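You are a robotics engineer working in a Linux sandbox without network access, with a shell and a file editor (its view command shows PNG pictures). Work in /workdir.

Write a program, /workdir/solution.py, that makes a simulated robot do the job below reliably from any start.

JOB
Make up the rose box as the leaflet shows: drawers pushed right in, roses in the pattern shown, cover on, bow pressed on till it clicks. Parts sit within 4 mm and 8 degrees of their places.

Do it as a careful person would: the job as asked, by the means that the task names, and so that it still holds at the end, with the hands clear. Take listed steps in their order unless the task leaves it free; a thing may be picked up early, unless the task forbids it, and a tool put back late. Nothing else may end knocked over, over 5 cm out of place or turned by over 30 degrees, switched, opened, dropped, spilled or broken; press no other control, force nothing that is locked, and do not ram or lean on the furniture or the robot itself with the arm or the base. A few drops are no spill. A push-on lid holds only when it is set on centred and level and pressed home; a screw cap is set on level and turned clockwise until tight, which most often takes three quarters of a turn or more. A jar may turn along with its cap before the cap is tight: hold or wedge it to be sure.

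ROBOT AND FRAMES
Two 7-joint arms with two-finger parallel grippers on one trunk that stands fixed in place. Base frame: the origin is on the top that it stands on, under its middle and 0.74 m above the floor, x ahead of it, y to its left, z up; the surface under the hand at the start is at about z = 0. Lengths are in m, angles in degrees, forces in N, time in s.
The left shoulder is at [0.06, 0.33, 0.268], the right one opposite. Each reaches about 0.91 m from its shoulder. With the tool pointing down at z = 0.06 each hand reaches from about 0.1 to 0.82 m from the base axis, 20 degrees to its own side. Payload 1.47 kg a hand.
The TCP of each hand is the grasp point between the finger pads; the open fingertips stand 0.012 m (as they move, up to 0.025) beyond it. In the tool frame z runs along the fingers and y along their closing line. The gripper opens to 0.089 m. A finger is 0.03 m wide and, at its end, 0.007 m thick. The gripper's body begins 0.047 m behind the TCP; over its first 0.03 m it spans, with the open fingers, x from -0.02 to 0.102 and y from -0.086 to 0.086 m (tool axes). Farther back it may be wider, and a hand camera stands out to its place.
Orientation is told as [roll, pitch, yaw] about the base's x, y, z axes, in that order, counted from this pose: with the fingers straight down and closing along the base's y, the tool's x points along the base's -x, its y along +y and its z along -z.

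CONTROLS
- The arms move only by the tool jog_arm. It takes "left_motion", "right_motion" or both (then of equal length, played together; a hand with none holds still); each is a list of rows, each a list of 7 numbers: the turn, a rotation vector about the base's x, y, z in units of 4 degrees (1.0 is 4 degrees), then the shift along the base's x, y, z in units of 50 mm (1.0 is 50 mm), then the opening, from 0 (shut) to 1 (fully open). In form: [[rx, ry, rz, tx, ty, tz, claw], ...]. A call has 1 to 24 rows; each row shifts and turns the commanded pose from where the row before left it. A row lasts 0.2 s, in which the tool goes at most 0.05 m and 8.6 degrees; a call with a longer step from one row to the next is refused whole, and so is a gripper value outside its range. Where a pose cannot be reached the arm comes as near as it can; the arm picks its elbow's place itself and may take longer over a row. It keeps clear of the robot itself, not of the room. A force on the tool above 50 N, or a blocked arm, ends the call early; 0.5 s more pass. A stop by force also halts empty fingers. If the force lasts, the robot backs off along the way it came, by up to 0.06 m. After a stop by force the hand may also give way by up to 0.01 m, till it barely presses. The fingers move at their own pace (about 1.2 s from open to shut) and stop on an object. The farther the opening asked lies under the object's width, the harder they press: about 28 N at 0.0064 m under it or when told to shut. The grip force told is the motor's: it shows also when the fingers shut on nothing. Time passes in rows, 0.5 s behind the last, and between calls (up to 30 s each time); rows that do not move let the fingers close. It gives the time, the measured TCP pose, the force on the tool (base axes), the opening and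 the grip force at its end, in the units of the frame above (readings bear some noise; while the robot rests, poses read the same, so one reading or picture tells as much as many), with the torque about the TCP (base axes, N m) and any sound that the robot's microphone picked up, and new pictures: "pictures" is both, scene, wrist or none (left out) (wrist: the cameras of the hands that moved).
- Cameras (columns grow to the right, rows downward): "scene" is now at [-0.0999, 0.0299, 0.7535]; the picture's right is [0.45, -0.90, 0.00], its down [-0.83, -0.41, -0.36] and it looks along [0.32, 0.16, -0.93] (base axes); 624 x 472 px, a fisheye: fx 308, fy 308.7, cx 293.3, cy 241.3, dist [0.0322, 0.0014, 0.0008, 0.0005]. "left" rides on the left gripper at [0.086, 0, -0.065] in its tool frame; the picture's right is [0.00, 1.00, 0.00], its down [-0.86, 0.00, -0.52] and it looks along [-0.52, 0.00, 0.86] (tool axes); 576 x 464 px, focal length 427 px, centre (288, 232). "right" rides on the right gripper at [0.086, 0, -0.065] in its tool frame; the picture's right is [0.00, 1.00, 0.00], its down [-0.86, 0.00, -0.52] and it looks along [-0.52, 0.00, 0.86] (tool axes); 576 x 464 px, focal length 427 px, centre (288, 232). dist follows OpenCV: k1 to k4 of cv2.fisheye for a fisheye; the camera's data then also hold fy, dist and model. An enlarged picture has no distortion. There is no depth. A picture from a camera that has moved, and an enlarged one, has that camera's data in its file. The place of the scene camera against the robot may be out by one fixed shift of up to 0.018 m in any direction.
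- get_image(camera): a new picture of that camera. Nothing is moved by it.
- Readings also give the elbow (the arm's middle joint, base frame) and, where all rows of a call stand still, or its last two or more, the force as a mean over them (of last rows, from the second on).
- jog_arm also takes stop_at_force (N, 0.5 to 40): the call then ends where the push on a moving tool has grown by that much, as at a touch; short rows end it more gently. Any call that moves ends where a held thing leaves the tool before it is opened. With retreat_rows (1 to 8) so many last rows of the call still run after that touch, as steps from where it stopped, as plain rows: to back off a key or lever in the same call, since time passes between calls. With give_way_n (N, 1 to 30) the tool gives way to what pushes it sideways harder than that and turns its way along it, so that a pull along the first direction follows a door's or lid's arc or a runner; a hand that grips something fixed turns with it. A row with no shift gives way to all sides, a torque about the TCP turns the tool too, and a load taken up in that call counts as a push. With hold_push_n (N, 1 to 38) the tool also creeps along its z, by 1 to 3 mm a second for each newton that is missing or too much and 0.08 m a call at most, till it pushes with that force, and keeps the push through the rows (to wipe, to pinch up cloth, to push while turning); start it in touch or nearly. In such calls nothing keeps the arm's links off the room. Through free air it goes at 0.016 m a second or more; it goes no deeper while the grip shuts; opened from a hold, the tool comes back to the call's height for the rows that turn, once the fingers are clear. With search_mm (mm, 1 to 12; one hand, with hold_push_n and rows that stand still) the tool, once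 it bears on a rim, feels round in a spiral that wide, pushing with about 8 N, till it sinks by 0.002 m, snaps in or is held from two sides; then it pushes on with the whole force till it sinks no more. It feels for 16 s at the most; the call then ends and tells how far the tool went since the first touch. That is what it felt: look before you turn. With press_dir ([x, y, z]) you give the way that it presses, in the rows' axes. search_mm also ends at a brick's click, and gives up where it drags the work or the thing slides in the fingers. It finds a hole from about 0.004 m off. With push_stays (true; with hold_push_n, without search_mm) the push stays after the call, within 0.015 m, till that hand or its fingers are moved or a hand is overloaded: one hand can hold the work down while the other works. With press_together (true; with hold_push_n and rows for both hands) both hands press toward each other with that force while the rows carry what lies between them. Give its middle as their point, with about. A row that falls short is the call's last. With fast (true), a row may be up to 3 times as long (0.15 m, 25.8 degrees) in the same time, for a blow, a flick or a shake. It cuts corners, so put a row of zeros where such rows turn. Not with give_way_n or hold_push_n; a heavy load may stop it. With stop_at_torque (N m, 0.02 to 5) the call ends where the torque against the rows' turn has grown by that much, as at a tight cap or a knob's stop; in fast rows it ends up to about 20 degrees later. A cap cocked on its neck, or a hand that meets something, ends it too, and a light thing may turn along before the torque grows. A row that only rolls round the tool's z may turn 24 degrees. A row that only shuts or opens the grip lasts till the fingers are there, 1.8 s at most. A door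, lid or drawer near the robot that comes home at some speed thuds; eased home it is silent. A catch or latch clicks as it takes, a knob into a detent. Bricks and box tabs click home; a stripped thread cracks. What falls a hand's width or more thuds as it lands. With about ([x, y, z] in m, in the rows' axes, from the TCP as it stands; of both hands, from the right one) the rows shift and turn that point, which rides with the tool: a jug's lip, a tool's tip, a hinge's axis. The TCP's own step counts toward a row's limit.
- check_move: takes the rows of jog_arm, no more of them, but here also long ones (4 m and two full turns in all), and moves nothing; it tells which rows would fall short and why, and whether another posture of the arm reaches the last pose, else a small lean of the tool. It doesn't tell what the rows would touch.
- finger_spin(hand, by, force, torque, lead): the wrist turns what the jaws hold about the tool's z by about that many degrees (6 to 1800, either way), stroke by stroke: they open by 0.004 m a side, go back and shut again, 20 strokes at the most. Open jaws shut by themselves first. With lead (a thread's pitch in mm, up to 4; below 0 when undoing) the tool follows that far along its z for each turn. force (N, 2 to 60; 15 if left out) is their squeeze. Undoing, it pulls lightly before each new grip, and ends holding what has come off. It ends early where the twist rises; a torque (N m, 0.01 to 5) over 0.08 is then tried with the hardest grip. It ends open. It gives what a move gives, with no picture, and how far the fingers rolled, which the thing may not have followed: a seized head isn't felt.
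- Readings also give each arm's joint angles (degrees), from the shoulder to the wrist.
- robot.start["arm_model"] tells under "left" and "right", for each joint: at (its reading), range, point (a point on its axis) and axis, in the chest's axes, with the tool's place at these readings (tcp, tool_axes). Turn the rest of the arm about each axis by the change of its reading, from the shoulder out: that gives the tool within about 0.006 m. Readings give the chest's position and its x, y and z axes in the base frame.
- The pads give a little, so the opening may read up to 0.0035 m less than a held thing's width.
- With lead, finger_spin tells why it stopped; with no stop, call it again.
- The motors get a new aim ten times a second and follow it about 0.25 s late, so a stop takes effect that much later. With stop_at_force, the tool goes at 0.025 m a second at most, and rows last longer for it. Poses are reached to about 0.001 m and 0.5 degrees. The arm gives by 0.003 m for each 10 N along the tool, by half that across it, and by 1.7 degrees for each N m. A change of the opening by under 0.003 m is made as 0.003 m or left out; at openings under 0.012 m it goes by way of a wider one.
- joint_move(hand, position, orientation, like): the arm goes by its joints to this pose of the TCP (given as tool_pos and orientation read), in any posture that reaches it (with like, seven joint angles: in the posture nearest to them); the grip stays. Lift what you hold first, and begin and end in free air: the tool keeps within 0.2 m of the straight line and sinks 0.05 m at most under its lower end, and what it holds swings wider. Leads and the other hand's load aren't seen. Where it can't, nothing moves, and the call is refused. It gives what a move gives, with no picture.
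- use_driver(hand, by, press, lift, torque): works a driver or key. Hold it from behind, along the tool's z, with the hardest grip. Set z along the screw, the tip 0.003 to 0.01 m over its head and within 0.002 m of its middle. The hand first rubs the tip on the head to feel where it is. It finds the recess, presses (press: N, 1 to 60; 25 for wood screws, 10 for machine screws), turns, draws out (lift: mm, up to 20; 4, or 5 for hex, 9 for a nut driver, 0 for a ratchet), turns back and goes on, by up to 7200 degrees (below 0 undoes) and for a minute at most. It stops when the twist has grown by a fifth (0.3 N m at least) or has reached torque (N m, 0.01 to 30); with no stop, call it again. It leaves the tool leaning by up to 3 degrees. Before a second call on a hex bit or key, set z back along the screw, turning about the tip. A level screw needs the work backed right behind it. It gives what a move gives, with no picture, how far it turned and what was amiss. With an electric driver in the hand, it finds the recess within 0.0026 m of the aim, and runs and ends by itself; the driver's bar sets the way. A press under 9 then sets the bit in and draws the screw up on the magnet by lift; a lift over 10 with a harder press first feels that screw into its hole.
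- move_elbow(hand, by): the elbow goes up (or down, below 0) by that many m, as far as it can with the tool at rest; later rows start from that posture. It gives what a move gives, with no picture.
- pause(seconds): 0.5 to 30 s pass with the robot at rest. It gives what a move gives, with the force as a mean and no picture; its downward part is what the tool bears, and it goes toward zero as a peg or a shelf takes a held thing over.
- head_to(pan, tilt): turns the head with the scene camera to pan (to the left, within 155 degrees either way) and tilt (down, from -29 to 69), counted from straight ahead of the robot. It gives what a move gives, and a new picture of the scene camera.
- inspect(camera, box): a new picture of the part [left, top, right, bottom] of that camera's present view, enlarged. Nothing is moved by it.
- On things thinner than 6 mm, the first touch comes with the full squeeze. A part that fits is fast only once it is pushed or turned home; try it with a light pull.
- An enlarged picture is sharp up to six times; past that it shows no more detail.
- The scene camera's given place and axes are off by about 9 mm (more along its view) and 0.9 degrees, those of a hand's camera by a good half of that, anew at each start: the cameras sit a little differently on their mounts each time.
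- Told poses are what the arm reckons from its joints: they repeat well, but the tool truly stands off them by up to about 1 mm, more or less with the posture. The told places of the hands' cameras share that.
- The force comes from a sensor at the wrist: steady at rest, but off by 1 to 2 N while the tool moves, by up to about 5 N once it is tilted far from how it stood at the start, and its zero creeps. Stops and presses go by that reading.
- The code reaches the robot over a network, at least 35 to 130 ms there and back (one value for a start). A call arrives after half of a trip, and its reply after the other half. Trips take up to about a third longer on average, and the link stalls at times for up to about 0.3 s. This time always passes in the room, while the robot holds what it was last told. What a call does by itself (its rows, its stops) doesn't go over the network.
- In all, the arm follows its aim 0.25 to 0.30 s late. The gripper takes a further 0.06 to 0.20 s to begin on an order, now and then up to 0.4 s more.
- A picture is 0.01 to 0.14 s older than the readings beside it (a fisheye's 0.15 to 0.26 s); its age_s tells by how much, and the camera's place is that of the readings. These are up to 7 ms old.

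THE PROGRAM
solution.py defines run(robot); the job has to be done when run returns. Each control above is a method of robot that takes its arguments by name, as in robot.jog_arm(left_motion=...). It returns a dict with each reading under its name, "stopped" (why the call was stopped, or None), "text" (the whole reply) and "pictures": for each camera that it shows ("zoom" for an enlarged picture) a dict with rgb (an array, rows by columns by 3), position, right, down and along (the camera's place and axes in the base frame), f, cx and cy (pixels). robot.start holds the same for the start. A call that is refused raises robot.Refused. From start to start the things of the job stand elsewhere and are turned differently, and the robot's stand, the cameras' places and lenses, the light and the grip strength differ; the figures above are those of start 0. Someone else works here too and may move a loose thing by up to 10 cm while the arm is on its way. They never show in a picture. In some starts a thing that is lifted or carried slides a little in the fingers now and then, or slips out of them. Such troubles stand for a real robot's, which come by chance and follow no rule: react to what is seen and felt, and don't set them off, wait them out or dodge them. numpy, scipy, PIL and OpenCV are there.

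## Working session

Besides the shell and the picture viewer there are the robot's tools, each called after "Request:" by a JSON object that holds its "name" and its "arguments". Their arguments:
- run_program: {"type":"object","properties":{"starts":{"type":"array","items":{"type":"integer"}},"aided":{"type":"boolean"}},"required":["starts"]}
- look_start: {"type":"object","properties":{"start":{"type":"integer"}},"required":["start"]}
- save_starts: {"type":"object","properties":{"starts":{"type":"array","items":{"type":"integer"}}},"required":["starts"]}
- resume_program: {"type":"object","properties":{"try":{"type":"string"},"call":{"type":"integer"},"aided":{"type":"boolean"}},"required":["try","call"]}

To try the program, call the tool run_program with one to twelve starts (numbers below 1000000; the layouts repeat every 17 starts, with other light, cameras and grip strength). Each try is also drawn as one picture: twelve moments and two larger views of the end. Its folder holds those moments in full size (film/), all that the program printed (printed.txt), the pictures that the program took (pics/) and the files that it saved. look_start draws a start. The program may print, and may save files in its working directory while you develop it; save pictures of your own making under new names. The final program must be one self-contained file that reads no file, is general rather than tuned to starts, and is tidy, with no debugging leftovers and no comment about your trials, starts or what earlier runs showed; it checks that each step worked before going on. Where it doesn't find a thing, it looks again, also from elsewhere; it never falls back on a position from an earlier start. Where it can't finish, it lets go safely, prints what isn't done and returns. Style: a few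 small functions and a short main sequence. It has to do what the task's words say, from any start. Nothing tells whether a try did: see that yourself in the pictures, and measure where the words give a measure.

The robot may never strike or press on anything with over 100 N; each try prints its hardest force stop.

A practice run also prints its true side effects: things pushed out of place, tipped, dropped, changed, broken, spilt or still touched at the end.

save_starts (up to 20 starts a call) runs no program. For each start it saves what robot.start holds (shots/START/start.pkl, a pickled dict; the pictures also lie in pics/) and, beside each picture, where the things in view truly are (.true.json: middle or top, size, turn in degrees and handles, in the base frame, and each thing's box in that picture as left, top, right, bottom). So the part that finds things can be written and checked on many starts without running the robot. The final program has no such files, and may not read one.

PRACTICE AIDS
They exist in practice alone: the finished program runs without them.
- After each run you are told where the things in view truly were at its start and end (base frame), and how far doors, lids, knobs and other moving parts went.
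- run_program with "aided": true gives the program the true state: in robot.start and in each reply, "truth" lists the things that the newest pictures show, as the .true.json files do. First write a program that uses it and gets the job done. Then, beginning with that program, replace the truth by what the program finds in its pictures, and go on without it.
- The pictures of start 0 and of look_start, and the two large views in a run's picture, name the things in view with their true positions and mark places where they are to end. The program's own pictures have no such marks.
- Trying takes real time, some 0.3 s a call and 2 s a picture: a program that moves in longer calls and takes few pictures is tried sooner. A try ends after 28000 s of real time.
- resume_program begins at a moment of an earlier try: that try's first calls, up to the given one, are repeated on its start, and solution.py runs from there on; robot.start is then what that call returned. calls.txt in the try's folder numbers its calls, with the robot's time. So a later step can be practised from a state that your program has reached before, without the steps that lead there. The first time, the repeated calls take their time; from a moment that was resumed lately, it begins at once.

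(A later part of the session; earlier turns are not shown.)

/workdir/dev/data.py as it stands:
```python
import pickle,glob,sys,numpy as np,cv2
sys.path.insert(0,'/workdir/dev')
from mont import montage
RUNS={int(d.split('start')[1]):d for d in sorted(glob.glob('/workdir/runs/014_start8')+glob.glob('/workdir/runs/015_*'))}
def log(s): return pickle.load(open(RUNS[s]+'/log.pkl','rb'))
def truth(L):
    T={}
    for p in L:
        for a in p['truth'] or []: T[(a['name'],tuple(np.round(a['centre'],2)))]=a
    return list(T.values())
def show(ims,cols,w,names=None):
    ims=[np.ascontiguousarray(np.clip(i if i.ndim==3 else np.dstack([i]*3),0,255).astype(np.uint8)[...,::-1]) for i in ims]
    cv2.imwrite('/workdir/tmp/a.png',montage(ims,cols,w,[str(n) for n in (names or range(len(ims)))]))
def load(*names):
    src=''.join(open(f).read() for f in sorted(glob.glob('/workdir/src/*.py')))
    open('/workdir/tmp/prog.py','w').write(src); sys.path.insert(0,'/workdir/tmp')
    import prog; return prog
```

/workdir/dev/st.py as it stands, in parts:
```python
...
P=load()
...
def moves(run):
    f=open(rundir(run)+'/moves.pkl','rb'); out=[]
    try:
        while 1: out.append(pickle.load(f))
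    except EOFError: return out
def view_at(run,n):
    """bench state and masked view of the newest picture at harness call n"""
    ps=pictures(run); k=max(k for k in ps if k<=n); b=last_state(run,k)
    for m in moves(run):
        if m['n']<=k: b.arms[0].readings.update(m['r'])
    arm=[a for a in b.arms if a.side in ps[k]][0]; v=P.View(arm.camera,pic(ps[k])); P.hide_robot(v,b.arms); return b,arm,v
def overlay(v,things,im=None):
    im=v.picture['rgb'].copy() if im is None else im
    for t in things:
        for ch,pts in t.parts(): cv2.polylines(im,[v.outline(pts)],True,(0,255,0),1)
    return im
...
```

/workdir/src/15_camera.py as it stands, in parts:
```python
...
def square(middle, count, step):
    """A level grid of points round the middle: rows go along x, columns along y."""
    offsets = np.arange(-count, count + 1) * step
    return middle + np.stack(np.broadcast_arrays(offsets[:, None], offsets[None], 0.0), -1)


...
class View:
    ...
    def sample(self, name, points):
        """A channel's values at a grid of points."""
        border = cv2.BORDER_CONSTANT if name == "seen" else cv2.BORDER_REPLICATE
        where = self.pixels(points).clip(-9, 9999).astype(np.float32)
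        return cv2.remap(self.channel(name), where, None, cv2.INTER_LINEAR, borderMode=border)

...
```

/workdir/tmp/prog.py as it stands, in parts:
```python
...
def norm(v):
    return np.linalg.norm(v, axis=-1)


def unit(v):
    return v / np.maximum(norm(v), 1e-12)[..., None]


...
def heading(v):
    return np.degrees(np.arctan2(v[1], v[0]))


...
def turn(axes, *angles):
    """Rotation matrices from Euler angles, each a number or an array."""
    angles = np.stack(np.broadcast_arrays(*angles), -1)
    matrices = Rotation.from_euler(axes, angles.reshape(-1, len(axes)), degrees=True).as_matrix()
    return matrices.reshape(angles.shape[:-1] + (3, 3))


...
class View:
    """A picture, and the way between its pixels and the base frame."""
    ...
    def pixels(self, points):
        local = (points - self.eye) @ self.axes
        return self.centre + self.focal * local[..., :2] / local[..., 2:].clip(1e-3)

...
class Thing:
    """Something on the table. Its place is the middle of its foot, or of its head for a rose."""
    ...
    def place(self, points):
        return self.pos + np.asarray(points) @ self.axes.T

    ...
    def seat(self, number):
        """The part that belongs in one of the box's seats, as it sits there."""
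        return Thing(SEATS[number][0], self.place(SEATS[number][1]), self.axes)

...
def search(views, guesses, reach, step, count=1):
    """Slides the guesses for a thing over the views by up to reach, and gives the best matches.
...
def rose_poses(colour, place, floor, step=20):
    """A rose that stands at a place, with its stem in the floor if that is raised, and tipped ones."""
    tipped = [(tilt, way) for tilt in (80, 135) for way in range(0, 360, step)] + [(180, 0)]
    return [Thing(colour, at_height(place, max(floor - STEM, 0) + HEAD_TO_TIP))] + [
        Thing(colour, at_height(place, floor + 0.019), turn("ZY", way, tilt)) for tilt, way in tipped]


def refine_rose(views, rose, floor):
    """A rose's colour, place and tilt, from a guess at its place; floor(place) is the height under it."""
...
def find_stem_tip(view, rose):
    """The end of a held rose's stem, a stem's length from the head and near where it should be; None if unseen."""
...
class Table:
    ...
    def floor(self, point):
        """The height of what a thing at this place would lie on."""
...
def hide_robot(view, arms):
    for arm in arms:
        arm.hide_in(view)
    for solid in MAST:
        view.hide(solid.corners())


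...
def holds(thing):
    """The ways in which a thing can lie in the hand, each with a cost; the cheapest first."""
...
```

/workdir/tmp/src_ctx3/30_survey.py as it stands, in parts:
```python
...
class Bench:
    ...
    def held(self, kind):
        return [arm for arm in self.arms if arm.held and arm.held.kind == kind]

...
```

View /workdir/tmp/a.png

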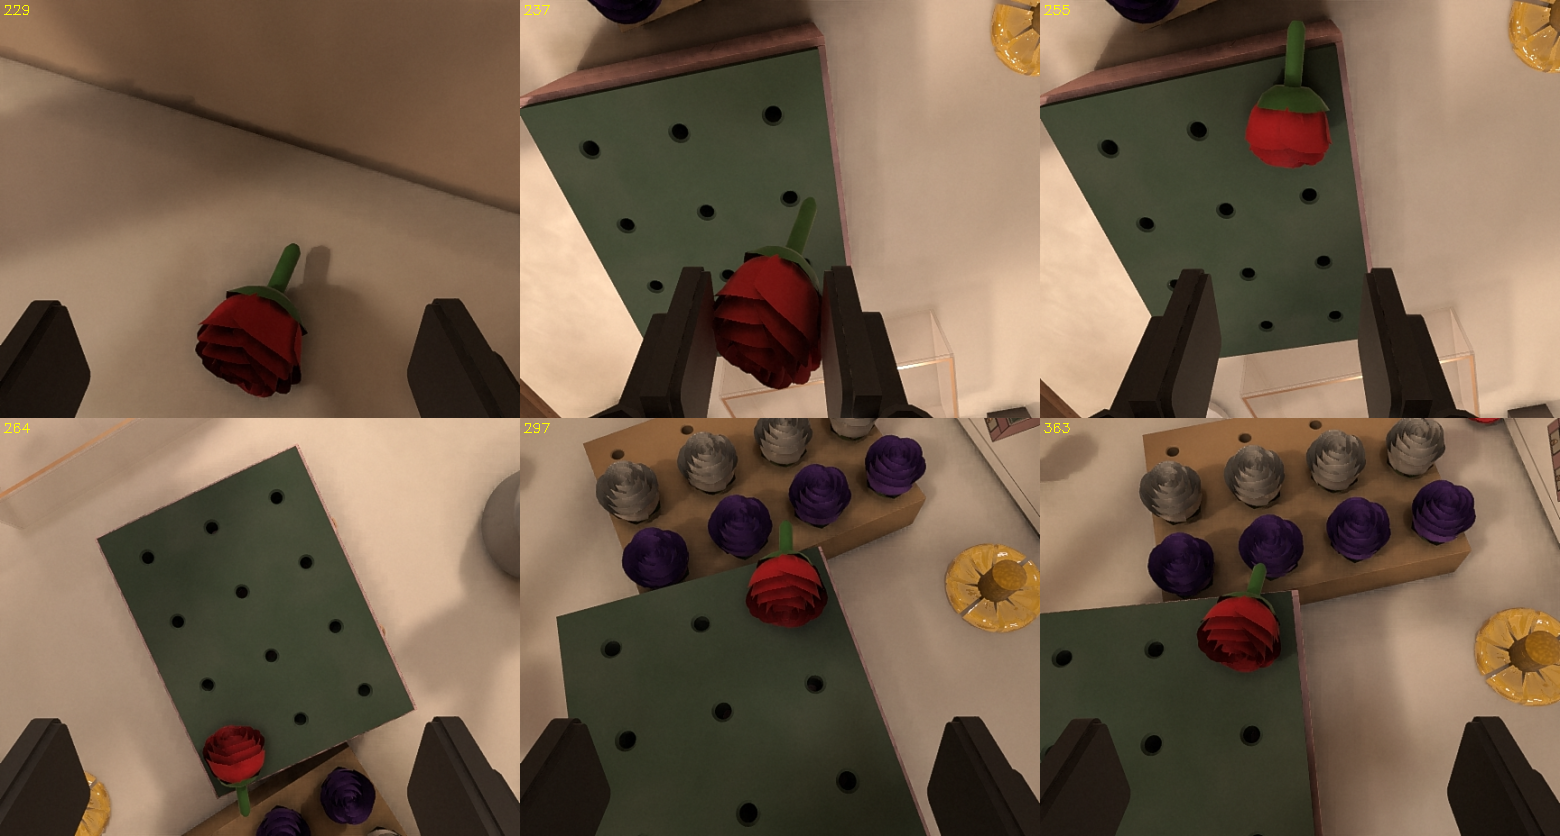

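```bash
cd /workdir/dev; cat st.py; cat why.py; cat k30.py; ls ../runs/041_start57 | head -60
```

```text
import sys,pickle,json,glob,numpy as np,cv2
sys.path.insert(0,'/workdir/dev')
from data import load,show
P=load()
P._say=print; P._fmt=lambda l:[t.kind for t in l]; P._err=lambda t:t.kind
def state(f):
    b=pickle.load(open(f,'rb'))
    for k,v in dict(struck=[],move=None,failed=[],box_place=b.__dict__.get("box_place")).items(): b.table.__dict__.setdefault(k,v)
    t=b.table
    for a in b.arms: a.__dict__.setdefault('clicked',False)
    while len(t.walls)<3: t.walls.append(P.wall(((1,0,0),(0,1,0),(0,-1,0))[len(t.walls)],2))
    if t.grid.shape[0]>200:
        for k in('grid','known','clutter','to_clutter','to_unknown'): setattr(t,k,getattr(t,k)[72:258].copy())
        t.eye=np.array([-0.1,0.03,0.75])
    for t in b.table.things+b.table.reserved+[a.held for a in b.arms if a.held]: t.__dict__.setdefault('ajar',{})
    return b
def plot(b,extra=(),scale=1):
    t=b.table; g=t.grid
    im=np.full(g.shape,255,np.uint8); im[~t.known]=(190,190,190); im[t.clutter]=(0,0,0)
    col={'box':(0,150,0),'drawer':(255,0,255),'cover':(0,150,255),'bow':(220,200,0),'rack':(140,80,0),'red':(255,0,0),'white':(100,200,200),'purple':(120,0,200),'leaflet':(255,150,150),'lane':(0,255,0)}
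    for w in t.walls+P.STAND: im[w.distance(g+[0,0,0.02])<0]=(120,120,120)
    for th in list(t.things)+list(extra):
        for z in (0.01,0.05,0.1)[:3 if th.kind=='leaflet' else 2]:
            im[P.clearance(np.insert(g+[0,0,z],3,0.003,-1),th.solids())<0]=col[th.kind]
    return im[3:168][::-1,::-1]
def pic(path):
    d=json.load(open(path[:-4]+'.json')); d['rgb']=cv2.imread(path)[...,::-1].copy(); return d
import re
def rundir(run): return glob.glob(f'/workdir/runs/{run}*')[0]
def official(run,n):
    """number in calls.txt of harness call n"""
    return n-sum(int(m.group(1))<=n for m in re.finditer(r'\[(\d+) \d+s\] REFUSED',open(rundir(run)+'/log.txt').read()))
def pictures(run):
    """{harness call: file}"""
    d=rundir(run); log=open(d+'/log.txt').read()
    ref={int(m.group(1)) for m in re.finditer(r'\[(\d+) \d+s\] REFUSED',log)}
    fs=[f for f in sorted(glob.glob(d+'/pics/*.png'),key=lambda f:int(f.split('/')[-1].split('_')[0])) if not f.split('/')[-1].startswith('000')]
    if glob.glob(d+'/shots.txt'): return dict(zip(map(int,open(d+'/shots.txt').read().split()),fs[-len(open(d+'/shots.txt').read().split()):]))
    out={}; n=0
    for l in open(d+'/calls.txt').read().strip().split('\n'):
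        n+=1
        while n in ref: n+=1
        if l.split()[-1] in('get_image','inspect','head_to'): out[n]=fs[len(out)]
    return out
def last_state(run,n):
    fs=[f for f in glob.glob(rundir(run)+'/state_*.pkl') if int(f.split('state_')[1].split('_')[0])<=n]
    return state(max(fs,key=lambda f:(int(f.split('state_')[1].split('_')[0]),'fetch' in f,'surveyed' in f)))
def moves(run):
    f=open(rundir(run)+'/moves.pkl','rb'); out=[]
    try:
        while 1: out.append(pickle.load(f))
    except EOFError: return out
def view_at(run,n):
    """bench state and masked view of the newest picture at harness call n"""
    ps=pictures(run); k=max(k for k in ps if k<=n); b=last_state(run,k)
    for m in moves(run):
        if m['n']<=k: b.arms[0].readings.update(m['r'])
    arm=[a for a in b.arms if a.side in ps[k]][0]; v=P.View(arm.camera,pic(ps[k])); P.hide_robot(v,b.arms); return b,arm,v
def overlay(v,things,im=None):
    im=v.picture['rgb'].copy() if im is None else im
    for t in things:
        for ch,pts in t.parts(): cv2.polylines(im,[v.outline(pts)],True,(0,255,0),1)
    return im
if __name__=='__main__':
    bs=[state(f) for f in sys.argv[1:]]
    show([plot(b) for b in bs],min(len(bs),2),600,[f.split('/')[1] for f in sys.argv[1:]])
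from st import *
def explain(move,ignore):
    t=move.arm.table; solids=t.solids(ignore)
    if not all(P.norm(pos - P.SHOULDER[move.arm.side]) < 0.88 for pos,_ in move.poses): return np.inf,'far'
    c=P.closeness(move,solids)
    if c+move.cost>=P.WORST_COST:
        hands=[P.hand_with(move.gap, move.held)] * max(len(move.poses) - 1, 1) + [P.hand_balls(move.gap)]
        balls=np.concatenate([P.placed(h,*p) for h,p in zip(hands,move.poses)])
        obs={'table':(balls[:,2]-balls[:,3]+0.003).min(),'wall':P.clearance(balls,t.walls).min(),'stand':P.clearance(balls,P.STAND).min()}
        for th in t.things:
            if th not in ignore: obs[th.kind]=min(obs.get(th.kind,1),P.clearance(balls,th.solids()).min())
        k=min(obs,key=obs.get); return np.inf,(k if obs[k]<0.003 else 'clutter')
    for i,p in enumerate(move.poses):
        q=P.inverse(move.arm.side,*p)
        if not len(q): return np.inf,f'ik{i}'
        if not np.isfinite(move.arm.posture_cost(q,solids).min()):
            return np.inf,f'links{i}'+('W' if np.isfinite(move.arm.posture_cost(q,[s for s in solids if s not in t.walls]).min()) else '')
    pc=move.arm.choose_postures(move,solids)
    return move.cost+c+pc,('ok' if move.cost+c+pc<P.WORST_COST else 'drift' if not np.isfinite(pc) else 'dear')
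from collections import Counter
def summary(moves,ignore):
    r=[explain(m,ignore) for m in moves]
    return (round(min(x[0] for x in r),1),dict(Counter(x[1] for x in r))) if r else None
def why(b,th,seats=None):
    seats=seats or P.seats_for(th,b.table.box.open_seats(range(16)))[:1]
    for arm in b.arms:
        for c,held in P.holds(th):
            tk=summary(P.take_moves(arm,held,th),[th])
            st_=summary([m for s in seats for m in P.seat_moves(arm,held,s)],[th]) if tk else None
            if tk and (np.isfinite(tk[0]) or '-v' in sys.argv and st_): print(arm.side[0],round(np.degrees(np.arctan2(held.axes[0,2],-held.axes[2,2]))),'take',float(tk[0]),tk[1],'seat',st_ and float(st_[0]))
if __name__=='__main__':
    run,n=sys.argv[1].split(':'); b=last_state(run,int(n)); xy=np.array(eval(sys.argv[2]))
    th=min(b.table.things,key=lambda t:P.norm(t.pos[:2]-xy)); print(th.kind,th.pos.round(3),round(th.tilt),round(P.heading(th.axes[:,2 if th.is_rose else 0])))
    why(b,th)
from why import *
import time
np.set_printoptions(suppress=True,linewidth=160,precision=3)
print(len(P.lattice((0.2,0.2),0.0125))**.5)
P.drag_box=lambda t,a,g:print('  drag to',g,[x.side for x in a])
P.empty_hands=lambda b:print('  empty hands')
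for run in sys.argv[1:]:
    fs=sorted(glob.glob(rundir(run)+'/state_*restore_room.pkl'),key=lambda f:int(f.split('state_')[1].split('_')[0]))
    b=state(fs[0]); t0=time.time(); print(run,b.table.box.pos,[a.held and a.held.kind for a in b.arms]); P.restore_room(b); print('  ',round(time.time()-t0,1))
calls.txt
film
film.png
log.txt
moves.pkl
pics
printed.txt
shots.txt
solution.py
state_0_survey.pkl
state_101_fetch.pkl
state_134_fetch.pkl
state_168_restore_room.pkl
state_190_fetch.pkl
state_198_survey.pkl
state_225_fetch.pkl
state_225_restore_room.pkl
state_225_surveyed.pkl
state_256_survey.pkl
state_281_restore_room.pkl
state_281_surveyed.pkl
state_294_fetch.pkl
state_298_survey.pkl
state_327_restore_room.pkl
state_327_surveyed.pkl
state_360_fetch.pkl
state_364_survey.pkl
state_389_restore_room.pkl
state_389_surveyed.pkl
state_412_fetch.pkl
state_416_survey.pkl
state_442_restore_room.pkl
state_442_surveyed.pkl
state_455_fetch.pkl
state_458_survey.pkl
state_485_restore_room.pkl
state_485_surveyed.pkl
state_496_fetch.pkl
state_500_survey.pkl
state_526_restore_room.pkl
state_526_surveyed.pkl
state_540_fetch.pkl
state_542_survey.pkl
state_568_restore_room.pkl
state_568_surveyed.pkl
state_581_fetch.pkl
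state_584_survey.pkl
state_59_make_room.pkl
state_59_surveyed.pkl
state_611_restore_room.pkl
state_611_surveyed.pkl
state_634_fetch.pkl
state_638_survey.pkl
state_668_restore_room.pkl
state_668_surveyed.pkl
state_679_fetch.pkl
state_683_survey.pkl
state_709_restore_room.pkl
state_709_surveyed.pkl
state_720_fetch.pkl
```

```bash
cd /workdir; cat src/20_arm.py
```

```text
# ---------------------------------------------------------------- arms

@dataclass(eq=False)
class Move:
    """A way to do a step: the arm travels to the first pose and jogs through the others."""
    arm: "Arm"
    poses: list
    cost: float = 0.0
    gap: float = FULL_GAP
    held: Thing = None  # what the hand holds, in its tool axes
    lift: float = 0.0  # by which the arm goes up from the last pose, if it doesn't go back the way it came
    postures: np.ndarray = None


def hand_with(gap, held):
    return np.r_[hand_balls(gap), held.balls()] if held else hand_balls(gap)


def closeness(move, solids):
    """A cost for bringing the hand, and what it holds on the way to the last pose, near to things."""
    hands = [hand_with(move.gap, move.held)] * max(len(move.poses) - 1, 1) + [hand_balls(move.gap)]
    balls = np.concatenate([placed(hand, *pose) for hand, pose in zip(hands, move.poses)])
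    gaps = np.min([clearance(balls, solids), clearance(balls, COLUMNS) - 0.014, balls[:, 2] - balls[:, 3] + 0.003], 0)
    cost = 25 * (0.008 - gaps).clip(0).sum() + 300 * (-gaps).clip(0).sum()
    cost += min(5.0, 60 * (0.005 - move.arm.table.clutter_gaps(balls)).clip(0).sum())
    return cost if gaps.min() > -0.003 else np.inf


def likeness(move, other):
    """Whether two moves end in much the same pose of the same arm."""
    (pos, axes), (other_pos, other_axes) = move.poses[-1], other.poses[-1]
    return move.arm is other.arm and norm(pos - other_pos) < 0.02 and abs(axes - other_axes).max() < 0.4


def ranked(moves, ignore=()):
    """Those of the moves that can be made, the cheapest first in closeness to things and in posture."""
    moves = [move for move in moves if all(norm(pos - SHOULDER[move.arm.side]) < 0.88 for pos, _ in move.poses)]
    solids = moves[0].arm.table.solids(ignore) if moves else []
    for move in moves:
        move.cost += closeness(move, solids) + 0.1 * (1 - move.arm.axes[:, 0] @ move.poses[0][1][:, 0])
        move.cost += 2.5 * sum(likeness(move, failed) for failed in move.arm.table.failed)
    waiting, ready = sorted((move for move in moves if move.cost < WORST_COST), key=lambda move: move.cost), []
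    while waiting or ready:
        if waiting and not (ready and ready[0].cost < waiting[0].cost + 0.6):
            move = waiting.pop(0)
            move.cost += move.arm.choose_postures(move, solids)
            ready = sorted(ready + [move] * int(move.cost < WORST_COST), key=lambda move: move.cost)
        else:
            yield ready.pop(0)


def best_move(moves, ignore=()):
    return next(ranked(moves, ignore), None)


class Arm:
    """One arm with its hand and its camera."""

    def __init__(self, side, robot, readings, table):
        self.side, self.robot, self.readings, self.table = side, robot, readings, table
        self.other = None
        self.asked_gap, self.held = FULL_GAP, None
        self.home, self.resting = None, False
        self.clicked = False  # whether a click was heard in a move of this arm
        self.camera = Camera()

    pos = property(lambda self: np.array(self.readings[self.side + "_tool_pos"]))
    axes = property(lambda self: turn("xyz", *self.readings[self.side + "_orientation"]) @ tool_axes(0))
    joints = property(lambda self: np.array(self.readings[self.side + "_joint angles"]))
    gap = property(lambda self: self.readings[self.side + "_finger_gap"])
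    load = property(lambda self: self.held.carried(self.pos, self.axes))

    def call(self, control, **arguments):
        """Uses a control; tells why it was stopped, if it was."""
        self.readings.update(getattr(self.robot, control)(**arguments))
        self.resting = False
        self.clicked |= any(sound in self.readings["text"].partition("heard")[2] for sound in ("snap", "click"))
        for arm in (self, self.other):
            if arm.held and arm.gap < arm.asked_gap + 0.0018:
                kind, arm.held = arm.held.kind, None
                raise Trouble(f"the {arm.side} hand has lost hold of the {NAMES[kind]}")
        return self.readings["stopped"]

    def nears_wall(self, pos, axes):
        """Whether the elbow, which the robot places itself in a jog, would drift against a wall."""
        links = arm_balls(self.side, follow(self.side, self.joints, pos, axes))
        gaps = clearance(links[:, 3:], self.table.walls).min(1)
        return gaps.min() < min(gaps[0] - 0.002, 0)

    def jog(self, pos=None, axes=None, step=0.03, rows=1, **options):
        """Goes straight to a pose; tells why it was stopped, if it was."""
        pos, axes = self.pos if pos is None else pos, self.axes if axes is None else axes
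        if self.nears_wall(pos, axes):
            raise Trouble(f"the {self.side} elbow would come too near to a wall")
        shift, spin = pos - self.pos, Rotation.from_matrix(axes @ self.axes.T).as_rotvec(degrees=True)
        count = int(np.ceil(max(rows, norm(shift) / step, norm(spin) / 6)))
        row = [float(v) for v in (*spin / count / 4, *shift / count / 0.05, self.asked_gap / FULL_GAP)]
        for done in range(0, count, 24):
            stopped = self.call("jog_arm", **{self.side + "_motion": [row] * min(24, count - done)}, **options)
            if stopped:
                return stopped
        return None

    def go(self, pos, axes=None, step=0.03):
        """Goes a short way to a pose through free air; by the joints, where the elbow has to be kept off a wall."""
        axes = self.axes if axes is None else axes
        if self.nears_wall(pos, axes):
            choices = inverse(self.side, pos, axes)
            choices = choices[clearance(arm_balls(self.side, choices)[:, 3:], self.table.walls).min(1) > 0]
            if len(choices) and self.swing(choices[norm(choices - self.joints).argmin()], pos, axes):
                return
        for _ in range(2):
            stopped = self.jog(pos, axes, step)
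            if norm(self.pos - pos) < 0.004:
                return
            if stopped and "left the tool" not in stopped:
                break
        raise Trouble(f"the {self.side} arm was held up")

    def feel(self, pos, axes=None, force=3.0, step=0.005, expected=0.008):
        """Goes slowly toward a pose; tells whether it touched something.

        Farther from the pose than a touch is expected, it takes two stops at one place to count as one.
        """
        for attempt in range(4):
            before = self.pos
            if not self.jog(pos, axes, step, stop_at_force=force):
                return False
            if "blocked" in self.readings["stopped"]:
                raise Trouble(f"the {self.side} arm was held up")
            if norm(self.pos - pos) < expected or attempt and norm(self.pos - before) < 0.003:
                break
        return True

    def set_gap(self, gap):
        """Asks the fingers for a gap and gives the one that they reach."""
        if abs(gap - self.asked_gap) > 1e-4:
            self.asked_gap = gap
            self.jog()
        return self.gap

    def lowest(self):
        """The height of the fingers' lowest point."""
        balls = placed(hand_balls(self.gap), self.pos, self.axes)
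        return (balls[:, 2] - balls[:, 3]).min()

    def release(self, gap):
        thing, self.held = self.load, None
        self.set_gap(gap)
        return thing

    def hide_in(self, view):
        """Marks the arm and what it holds as not seen."""
        own = view.camera is self.camera
        model = hand_balls(self.gap)
        hand = placed(model, self.pos, self.axes)
        chain = np.r_[arm_balls(self.side, self.joints)[0], hand[[4, 3, 0]]]
        for link in range(3 if own else len(chain) - 1):
            view.hide(chain[link:link + 2])
        for side in (-1, 1):
            view.hide(hand[(side * model[:, 1] > 0) & (model[:, 0] < 0.05) & (model[:, 2] > -0.06)])
        if self.held and not (own and (self.held.is_rose or self.held.kind == "cover")):
            view.hide(self.load.balls() + [0, 0, 0, 0.004])

    def view(self):
        view = View(self.camera, self.robot.get_image(camera=self.side)["pictures"][self.side])
        hide_robot(view, (self, self.other))
        return view

    def balls(self, joints):
        hand = placed(hand_with(self.gap, self.held), *forward(self.side, joints)[2:])
        return np.r_[arm_balls(self.side, joints)[0], hand[0], [[*SHOULDER[self.side], 0.075]]]

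    def link_gaps(self, joints, solids, other_joints):
        """For rows of joint angles: the least room between the links and the room or the robot."""
        links = arm_balls(self.side, joints)
        hand = hand_balls(FULL_GAP)
        hand = placed(hand[hand[:, 3] > 0.014], *forward(self.side, joints)[2:])
        return np.min([clearance(links[:, 3:], solids).min(1), (links[:, 3:, 2] - links[:, 3:, 3]).min(1) - 0.03,
                       ball_gaps(np.concatenate([links, hand], 1), self.other.balls(other_joints)) - 0.03,
                       ball_gaps(hand, links[:, :4]) - 0.008, ball_gaps(links[:, -1:], links[:, :3]) + 0.02,
                       ball_gaps(hand, links[:, 6:8]) - 0.012, clearance(hand, [BEHIND]).min(1),
                       clearance(links[:, 3:], MAST).min(1) - 0.018], axis=0)

    def posture_cost(self, joints, solids):
        gaps = self.link_gaps(joints, solids, self.other.home.postures[0] if self.other.home else self.other.joints)
        limit = np.minimum(joints - JOINT_RANGE[0], JOINT_RANGE[1] - joints).min(1)
        elbow = forward(self.side, joints)[0]
        return (np.where(gaps < 0, np.inf, 25 * (0.04 - gaps).clip(0)) + 0.12 * (15 - limit).clip(0)
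                + 4 * (0.57 - elbow[:, 2]) + 0.004 * abs(joints[:, [2, 4]]).sum(1) + 0.04 * (55 - joints[:, 3]).clip(0)
                + 0.04 * (-45 - joints[:, 1]).clip(0))

    def choose_postures(self, move, solids):
        """Ranks the postures to begin a move in, and gives the cost of the best.

        In a jog the robot picks the posture itself, taken here as the nearest one. Where that one is not clear,
        another can be had at a cost, except on the way to the last pose.
        """
        stops, (pos, axes) = [], move.poses[-1]
        for pose in [(pos + move.lift * UP, axes)] * bool(move.lift) + move.poses[::-1]:
            choices = inverse(self.side, *pose)
            if not len(choices):
                return np.inf
            stops.insert(0, (choices, self.posture_cost(choices, solids)))
        first, cost = joints, _ = stops[0]
        for number, (choices, costs) in enumerate(stops[1:] + ([] if move.lift else stops[-2::-1]), 2):
            steps = norm(joints[:, None] - choices[None])
            costs = costs + 0.03 * (steps - 60).clip(0) + 2 * (steps > steps.min(1, keepdims=True))
            picks = (steps + 1000 * (np.isinf(costs) & (number != len(move.poses)))).argmin(1)
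            cost, joints = np.maximum(cost, costs[np.arange(len(picks)), picks]), choices[picks]
        cost = cost + 0.001 * abs(first - self.joints).sum(1)
        order = np.argsort(cost)
        move.postures = first[order[cost[order] < cost.min() + 1]][:18:3]
        return cost.min()

    def margins(self, joints):
        """For rows of joint angles: by how much the hand and the links keep more than their distance from things."""
        solids, poses = self.table.solids(), forward(self.side, joints)[2:]
        hand = placed(hand_with(self.gap, self.held), *poses)
        load = placed(self.held.balls() if self.held else np.zeros((1, 4)), *poses)
        return np.array([clearance(hand, solids).min(1) - 0.02, self.table.clutter_gaps(hand).min(1) - 0.01,
                         hand[..., 2].min(1) - 0.155, self.link_gaps(joints, solids, self.other.joints) - 0.01,
                         ball_gaps(load, arm_balls(self.side, joints)[:, :4]) - 0.04,
                         ball_gaps(load, self.other.balls(self.other.joints)) - 0.04])

    def way_is_clear(self, start, end):
        """Whether a move by the joints stays near the straight line, and no nearer to things than at its ends."""
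        def keeps_distance(joints):
            margins = self.margins(joints)
            return (margins.min(1) > margins[:, [0, -1]].min(1).clip(None, 0) - 0.004).all()

        joints = np.linspace(start, end, 17)
        _, _, pos, axes = forward(self.side, joints)
        off_line = norm(pos[:, None] - np.linspace(pos[0], pos[-1], 17)).min(1).max()
        if off_line > 0.18 or pos[:, 2].min() < pos[[0, -1], 2].min() - 0.04 or not keeps_distance(joints):
            return False
        ups = unit(np.linspace(axes[0, 2], axes[-1, 2], 17))  # with a load, the robot tilts the tool evenly instead
        rocking = norm(axes[:, 2] - ups).max()
        if not self.held or rocking < 0.02:
            return True
        return rocking < 0.25 and keeps_distance([follow(self.side, posture, place, frame @ turning(up, frame[2]))[-1]
                                                  for posture, place, frame, up in zip(joints, pos, axes, ups)])

    def swing(self, joints, pos, axes):
        """A move by the joints; tells whether the robot made it, and in that posture."""
        orientation = Rotation.from_matrix(axes @ tool_axes(0)).as_euler("xyz", degrees=True)
        try:
            stopped = self.call("joint_move", hand=self.side, position=pos.tolist(),
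                                orientation=orientation.tolist(), like=joints.tolist())
        except self.robot.Refused:
            return False
        if stopped:
            if "force" in stopped:
                self.table.struck.append(Block(self.pos - 0.1 * self.axes[:, 2], (0, 0, 0), radius=0.05))
            raise Trouble(f"the {self.side} arm was held up")
        return norm(np.subtract(*forward(self.side, [joints, self.joints])[0])) < 0.04

    def vias(self, goal):
        """Postures that may lead round things: above here and above the goal, high ones, and some in between."""
        vias, ends = [], np.array([self.joints, goal])
        for joints, pos, axes in zip(ends, *forward(self.side, ends)[2:]):
            for frame in [axes] + [tool_axes(heading(-axes[:, 0]))] * bool(self.held):
                above = inverse(self.side, pos + 0.1 * UP, frame)
                vias += list(above[np.argsort(norm(above - joints))[:1]])
        turns = [heading(pos - SHOULDER[self.side]) * JOINT_SIGN[self.side][0] for pos in forward(self.side, ends)[2]]
        for (lean, bend), base, roll in product(((-15, 110), (5, 75)), (np.mean(turns), *turns, 0), ends[:, 6]):
            vias.append([base, lean, 0, bend, 0, 180 - lean - bend, roll])
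        between = np.linspace(*ends, 60) + np.random.default_rng(0).normal([0, -5, 0, -15, 0, 15, 0], 18, (60, 7))
        vias = np.vstack([vias, between[between[:, 1] > min(-45, *ends[:, 1])].clip(*JOINT_RANGE)])
        return vias[(self.margins(vias).T >= self.margins(ends).min(1).clip(None, 0)).all(1)]

    def route(self, goals, barred):
        """The postures along a short and clear way to one of the goals, none of them barred; empty if there is none."""
        nodes = np.vstack([self.joints, goals, self.vias(goals[0])])
        lengths = norm((nodes[:, None] - nodes[None]) * [1, 1, 1, 1, 1, 1, 0.4]) + 40
        ahead = np.r_[0, 3 * np.arange(len(goals)), lengths[len(goals) + 1:, 1:len(goals) + 1].min(1)]
        done = {i for i, node in enumerate(nodes) if i and any(abs(node - posture).max() < 3 for posture in barred)}
        queue, checks = [(0.0, [0])], 0
        while queue and checks < 500:
            cost, way = heappop(queue)
            last = way[-1]
            if last in done:
                continue
            checks += 1
            if last == 0 or self.way_is_clear(*nodes[way[-2:]]):
                if 0 < last <= len(goals):
                    return list(nodes[way[1:]])
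                done.add(last)
                for node in set(range(len(nodes))) - done:
                    heappush(queue, (cost - ahead[last] + lengths[last, node] + ahead[node], way + [node]))
        return []

    def travel(self, move):
        """Takes the arm through free air to the first pose of a move; tells whether it got there."""
        barred = []
        while len(barred) < 4:
            way = self.route(move.postures, barred)
            poses = [[part[0] for part in forward(self.side, via)[2:]] for via in way[:-1]] + move.poses[:1]
            refused = next((joints for joints, pose in zip(way, poses) if not self.swing(joints, *pose)), None)
            if refused is None:
                return bool(way)
            barred.append(refused)
        return False

    def rise(self, height):
        if self.pos[2] < height - 0.002:
            above = at_height(self.pos, height)
            if self.nears_wall(above, self.axes):
                return self.go(above)
            self.jog(above, step=0.01, stop_at_force=15)

    def choose_home(self):
        """Picks a place to rest: high, to the arm's own side and away from the box."""
        outward = -JOINT_SIGN[self.side][0]
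        options = []
        for angle, spin in product(range(-15, 91, 15), (45, 90)):
            pos = at_height(SHOULDER[self.side], 0.41) + turn("Z", outward * angle) @ [0.41, 0, 0]
            near = max(0, 0.6 - norm(pos[:2] - self.table.box.pos[:2])) if self.table.box else 0
            cost = 8 * near + abs(angle - (0 if self.side == "left" else 30)) / 60
            options.append(Move(self, [(pos, tool_axes(outward * (angle + spin)))], cost, self.gap, self.held))
        self.home, self.resting = best_move(options) or self.home, False

    def rest(self):
        if not self.resting and not self.travel(self.home):
            raise Trouble(f"the {self.side} arm finds no way to its rest")
        self.resting = True


def hide_robot(view, arms):
    for arm in arms:
        arm.hide_in(view)
    for solid in MAST:
        view.hide(solid.corners())


def begin(moves, ignore=()):
    """Takes an arm to the first pose of the best move that it finds a way to; gives that move, or None."""
    for move in islice(ranked(moves, ignore), 4):
        move.arm.other.rest()
        move.arm.table.move = move
        if move.arm.travel(move):
            return move
        move.arm.table.failed.append(move)
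    return None


def aimed(axes, target, distance, slant=CAMERA_TILT):
    """The tool's pose in which its camera sees the target, at that slant to the fingers."""
    return target - axes @ (CAMERA_PLACE + distance * turn("Y", -slant)[:, 2]), axes


def look_moves(arms, target, distance, elevations=(88, 72, 59), yaws=range(0, 360, 30)):
    """Moves that point a free hand's camera at a target, clear of the other things and of the row of leaflets."""
    table = arms[0].table
    row = Block(table.all("leaflet")[0].pos + SHEET @ [0.148, 0, 0], (0.152, 2, 0.003), SHEET)
    for elevation, yaw in product(elevations, yaws):
        pose = aimed(tool_axes(yaw, elevation - 90 + CAMERA_TILT), target, distance)
        hand = placed(hand_balls(FULL_GAP), *pose)
        if clearance(hand, [row]).min() > 0.025 and table.clutter_gaps(hand).min() > 0:
            yield from (Move(arm, [pose], 0.03 * abs(elevation - elevations[0]) + 0.3 * arm.resting)
                        for arm in arms if not arm.held)


def look(moves):
    """The picture from the best of some moves, or None if none can be made."""
    move = begin(moves)
    return move and move.arm.view()
```

```bash
cd /workdir/dev; cat > k37.py <<'EOF'
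from st import *
np.set_printoptions(suppress=True,linewidth=160,precision=3)
run='041_start57'
ims=[]
for n in (297,363,499,682):
    b,arm,v=view_at(run,n); t=b.table
    th=[x for x in t.things if x.is_rose and x.pos[2]>0.07][0]
    print(n,arm.side,th.kind,th.pos,round(th.tilt),'floor',t.floor(th.pos),'box',t.box.pos)
    r=P.search([v],P.rose_poses(th.kind,th.pos,t.floor(th.pos)),0.028,0.002)[0]
    print('  first',r.pos,round(r.tilt),round(r.score,2))
    s=P.refine_rose([v],th,t.floor); print('  seen',s.kind,s.pos,round(s.tilt),round(s.score,2))
    ims.append(overlay(v,[th,s]))
show(ims,2,600,[297,363,499,682])
EOF
python3 k37.py
```

```text
297 left red [0.313 0.016 0.093] 80 floor 0.074 box [ 0.271 -0.036  0.   ]
  first [0.326 0.029 0.093] 0 0.87
  seen red [0.326 0.028 0.093] 0 0.87
363 left red [0.326 0.031 0.093] 80 floor 0.0 box [ 0.233 -0.036  0.   ]
  first [0.297 0.045 0.046] 0 0.54
  seen red [0.3   0.03  0.093] 0 0.8
499 left red [0.278 0.019 0.093] 80 floor 0.074 box [ 0.212 -0.072  0.   ]
  first [ 0.268 -0.006  0.093] 0 0.74
  seen red [ 0.268 -0.007  0.093] 0 0.82
682 left red [ 0.233 -0.004  0.093] 80 floor 0.074 box [ 0.163 -0.101  0.   ]
  first [ 0.221 -0.032  0.093] 80 0.64
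  seen red [ 0.22  -0.034  0.093] 0 0.81
```

View /workdir/tmp/a.png

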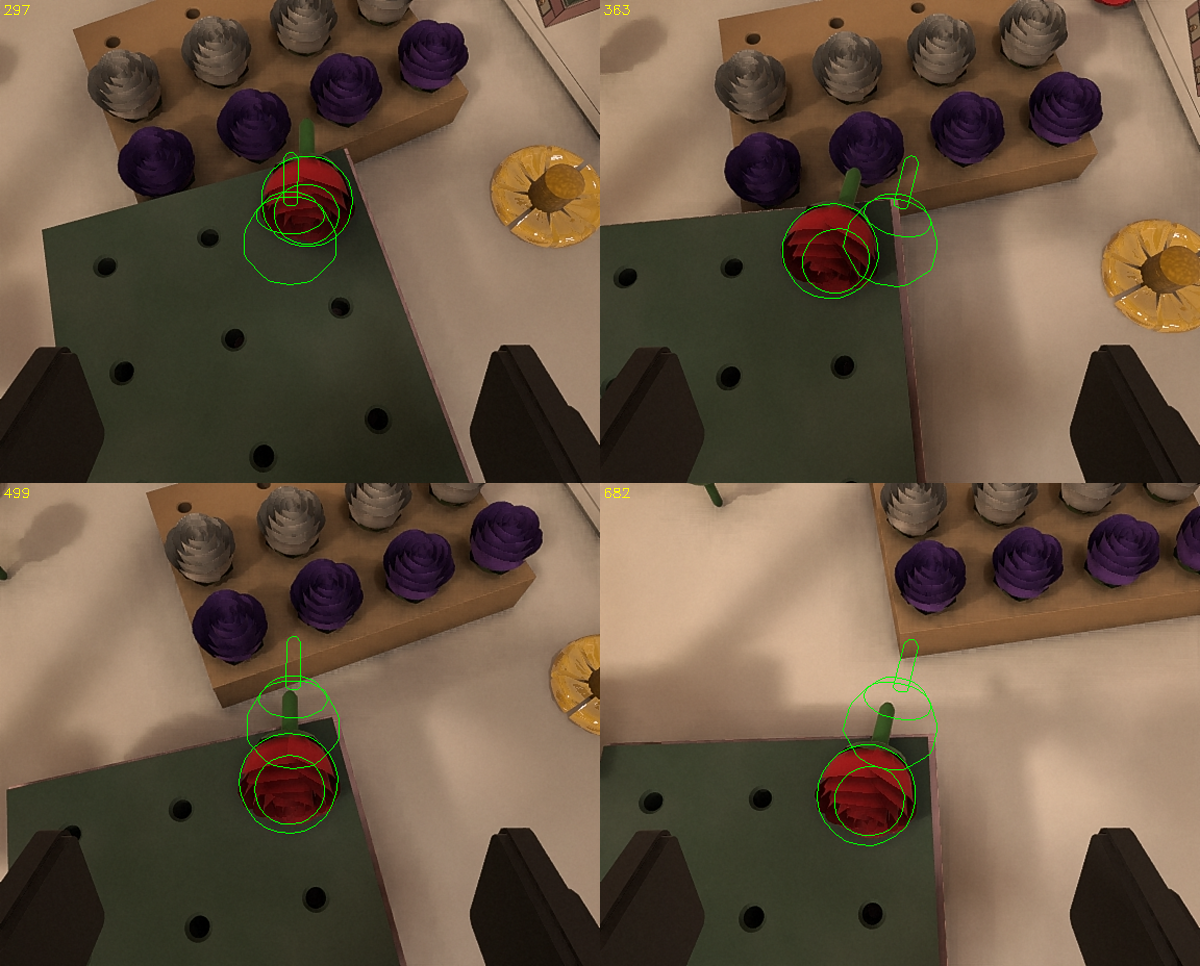

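```bash
cd /workdir/dev; cat ../src/15_camera.py | sed -n 1,110p; cat > k38.py <<'EOF'
from st import *
np.set_printoptions(suppress=True,linewidth=160,precision=3)
run='041_start57'
ims=[]
for n in (255,297,363,682):
    b,arm,v=view_at(run,n); t=b.table
    c=t.box.seat(0).pos
    g=P.square(c,100,0.0008)
    ims+=[cv2.cvtColor(np.uint8(255*v.sample(ch,g).clip(0,1)),cv2.COLOR_GRAY2RGB) for ch in('green','red')]
    for gs in ([x for x in P.rose_poses('red',c,0.074) if x.tilt<1],[x for x in P.rose_poses('red',c,0.074) if 1<x.tilt<100],[P.Thing('red',c,P.turn('ZY',w,tl)) for w in range(0,360,5) for tl in(65,72,80,90)]):
        r=P.search([v],gs,0.02,0.002)[0]; print(n,r.pos,round(r.tilt),round(P.heading(r.axes[:,2])),round(r.score,2),end=' | ')
    print()
show(ims,4,300,range(8))
EOF
python3 k38.py
```

```text
# ---------------------------------------------------------------- pictures

def ramp(value, none, full):
    return ((value - none) / (full - none)).clip(0, 1)


def texture(light):
    """How much fine detail there is round each pixel."""
    level = np.log(light + 0.04)
    detail = cv2.GaussianBlur(abs(level - cv2.GaussianBlur(level, (0, 0), 2)), (0, 0), 1.5)
    return cv2.erode(cv2.dilate(detail, np.ones((3, 3))), np.ones((9, 9)))


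# How much a pixel looks like something, from its log red/green (a), log blue/green (b) and lightness.
CHANNELS = {
    "light": lambda a, b, light: light,
    "red": lambda a, b, light: ramp(a - abs(b), 0.35, 0.6),
    "purple": lambda a, b, light: ramp(b, 0.2, 0.4) * ramp(a, 0, 0.1) * ramp(light, 0.6, 0.45),
    "white": lambda a, b, light: (ramp(np.hypot(a, 0.7 * b), 0.26, 0.17) * (0.6 + 0.4 * ramp(light, 0.85, 0.6))
                                  * ramp(light, 0.05, 0.09) * ramp(texture(light), 0.006, 0.014)
                                  * ramp(-a - 0.5 * b, 0.15, 0.07)),
    "green": lambda a, b, light: ramp(-a - b, 0.45, 0.65) * ramp(-a, 0.1, 0.2),
    "foam": lambda a, b, light: ramp(-a - 0.5 * b, 0.05, 0.17) * ramp(light, 0.8, 0.6),
    "yellow": lambda a, b, light: ramp(-b - a, 0.17, 0.33) * ramp(-b, 0.28, 0.42) * ramp(a, -0.1, 0),
    "pink": lambda a, b, light: ramp(a, 0.12, 0.22) * ramp(b, 0, 0.08) * ramp(a - b, 0, 0.08) * ramp(light, 0.2, 0.3),
    "lilac": lambda a, b, light: ramp(b - a, 0, 0.08) * ramp(b, 0.1, 0.2) * ramp(light, 0.2, 0.3) * ramp(a, 0, 0.05),
    "peg": lambda a, b, light: ramp(abs(a - 0.44), 0.2, 0.1) * ramp(abs(b - 0.15), 0.15, 0.08) * ramp(light, 0.3, 0.4),
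    "copper": lambda a, b, light: ramp(a - b, 0, 0.4),
    "brown": lambda a, b, light: ramp(a - b, 0.3, 0.45) * ramp(-b, 0.12, 0.22),
    "wall": lambda a, b, light: ramp(a - b, 0.1, 0.22),
    "cream": lambda a, b, light: ramp(light, 0.35, 0.8),
    "dim": lambda a, b, light: ramp(light, 0.72, 0.45),
    "ink": lambda a, b, light: ramp(light, 0.8, 0.55),
    "other": lambda a, b, light: np.maximum(ramp(texture(light), 0.01, 0.03), ramp(light, 0.45, 0.35)),
}


def square(middle, count, step):
    """A level grid of points round the middle: rows go along x, columns along y."""
    offsets = np.arange(-count, count + 1) * step
    return middle + np.stack(np.broadcast_arrays(offsets[:, None], offsets[None], 0.0), -1)


class Camera:
    """A camera with what has been learnt of it: how it sits on its mount, and its colour cast."""

    def __init__(self):
        self.mount = np.zeros(7)  # turn (radians) and shift in its own axes, share of focal length
        self.casts = []

    def white(self, rgb):
        """The table's colour in a picture: the bright part of it, with the cast of the first pictures."""
        pixels = rgb[::6, ::6].reshape(-1, 3)
        low, high = np.percentile(pixels[:, 1], [72, 94])
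        bright = np.median(pixels[(pixels[:, 1] >= low) & (pixels[:, 1] <= high)], axis=0)
        self.casts.append(bright)
        usual = np.median(self.casts[:9], axis=0)
        return usual * max(bright[1] / usual[1], 0.85)


class View:
    """A picture, and the way between its pixels and the base frame."""

    def __init__(self, camera, picture):
        self.camera, self.picture = camera, picture
        rgb = cv2.GaussianBlur(np.asarray(picture["rgb"], np.float32), (0, 0), 0.8)
        rgb /= camera.white(rgb)
        red, green, blue = np.log(rgb + 0.04).transpose(2, 0, 1)
        self.colour = red - green, blue - green, rgb.mean(2)
        self.channels = {"seen": (np.asarray(picture["rgb"]).max(2) > 0).astype(np.float32)}
        self.channels["seen"] = cv2.morphologyEx(self.channels["seen"], cv2.MORPH_CLOSE, np.ones((9, 9)))
        self.centre = np.array([picture["cx"], picture["cy"]])
        self.told_axes = np.array([picture["right"], picture["down"], picture["along"]], float).T

    eye = property(lambda self: self.picture["position"] + self.told_axes @ self.camera.mount[3:6])
    axes = property(lambda self: self.told_axes @ Rotation.from_rotvec(self.camera.mount[:3]).as_matrix())
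    focal = property(lambda self: self.picture["f"] * (1 + self.camera.mount[6]))

    def pixels(self, points):
        local = (points - self.eye) @ self.axes
        return self.centre + self.focal * local[..., :2] / local[..., 2:].clip(1e-3)

    def onto(self, points, z):
        """Where the points appear on a level plane."""
        return self.eye + (points - self.eye) * (z - self.eye[2]) / (points - self.eye)[..., 2:]

    def channel(self, name):
        if name not in self.channels:
            self.channels[name] = CHANNELS[name](*self.colour).astype(np.float32)
        return self.channels[name]

    def sample(self, name, points):
        """A channel's values at a grid of points."""
        border = cv2.BORDER_CONSTANT if name == "seen" else cv2.BORDER_REPLICATE
        where = self.pixels(points).clip(-9, 9999).astype(np.float32)
        return cv2.remap(self.channel(name), where, None, cv2.INTER_LINEAR, borderMode=border)

    def outline(self, points):
        return cv2.convexHull(self.pixels(points).clip(-9999, 9999).astype(np.int32))

    def shows(self, point, radius):
        """Whether the picture holds all of a level disc."""
        return self.sample("seen", square(point, 4, radius / 4)).mean() > 0.9

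    def hide(self, balls):
        """Marks what lies behind the hull of some balls as not seen."""
        balls = balls[(balls[:, :3] - self.eye) @ self.axes[:, 2] > balls[:, 3]]
        if len(balls):
255 [0.314 0.019 0.093] 0 0 0.59 | 255 [0.31  0.018 0.093] 80 -120 0.67 | 255 [0.313 0.016 0.093] 72 -110 0.8 | 
297 [0.326 0.028 0.093] 0 0 0.81 | 297 [0.325 0.031 0.093] 80 -120 0.64 | 297 [0.326 0.031 0.093] 80 -115 0.77 | 
363 [0.301 0.03  0.093] 0 0 0.81 | 363 [0.302 0.032 0.093] 80 -100 0.59 | 363 [0.301 0.032 0.093] 72 -105 0.76 | 
682 [ 0.22  -0.034  0.093] 0 0 0.78 | 682 [ 0.221 -0.032  0.093] 80 -100 0.65 | 682 [ 0.22  -0.032  0.093] 72 -105 0.76 | 
```

View /workdir/tmp/a.png

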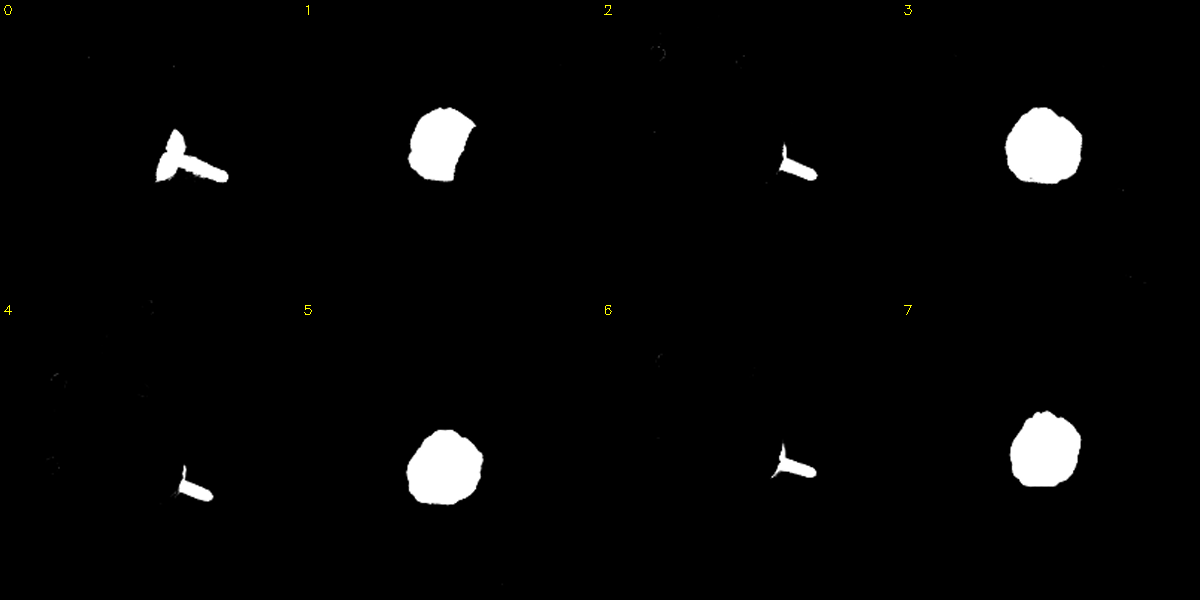

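```bash
cd /workdir/dev; cat > k39.py <<'EOF'
from st import *
np.set_printoptions(suppress=True,linewidth=160,precision=3)
run='041_start57'
b,arm,v=view_at(run,237)
ms=[m for m in moves(run) if m['n']<=237]; print(ms[-1].keys())
for c,h in P.holds(P.Thing('red',np.zeros(3),P.turn('Y',80))):
    if abs(h.place([0,0,-0.046])[0]-0.0143)<0.003 and h.place([0,0,-0.046])[2]>0.05: held=h
print(held.pos,held.place([0,0,-0.046]))
arm.held=held
v=P.View(arm.camera,v.picture); P.hide_robot(v,b.arms)
rose=arm.load
ahead = rose.place([0, 0, -0.034]); ray = P.unit(ahead - v.eye)
along = P.unit(np.cross(np.cross(ray, -rose.axes[:, 2]), ray))
cells = P.square(np.zeros(3), 70, 0.0004)
grid = ahead + cells[..., :1] * along + cells[..., 1:2] * np.cross(ray, along)
g=v.sample('green',grid)
t=P.find_stem_tip(v,rose); print((t-arm.pos)@arm.axes)
im=overlay(v,[rose]); cv2.circle(im,tuple(v.pixels(t).astype(int)),4,(255,255,0),1)
show([im,cv2.cvtColor(np.uint8(255*g),cv2.COLOR_GRAY2RGB)],2,500,[0,1])
EOF
python3 k39.py; grep -h " tip " ../runs/04[01]*/log.txt ../runs/03[5-9]*/log.txt| python3 -c "
import sys,re,numpy as np
D=[]
for l in sys.stdin:
    m=re.findall(r'\[([-\d. e]+)\]',l.split('tip')[1]); a,b=[np.array(x.split(),float) for x in m[:2]]
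    D.append(np.r_[a-b,'True' in l.split(']')[3].split()[0]])
D=np.array(D); print(len(D),(D[:,3]==0).sum()); n=np.linalg.norm(D[:,:3],axis=1); print(np.percentile(n,[50,90,97,99,100])); print(D[n>9].round(1))"
```

```text
dict_keys(['n', 'name', 'side', 'k', 'r'])
[0.   0.   0.02] [0.016 0.    0.063]
[-0.01   0.002  0.063]
594 63
[ 1.3190906   2.59961296  5.65873225 14.59994332 28.52384967]
[[  0.1 -14.3  -2.8   1. ]
 [ -1.2 -14.9  -2.8   1. ]
 [-24.2   2.1  -0.3   1. ]
 [  0.  -16.5  -3.5   1. ]
 [ -2.3  16.8  -3.1   1. ]
 [ 26.4  -0.1  10.8   1. ]
 [ -1.7  12.9  -2.    1. ]
 [  0.4 -12.8  -2.5   1. ]
 [ -1.    9.2  -1.1   1. ]
 [ -0.5 -14.7  -2.8   1. ]]
```

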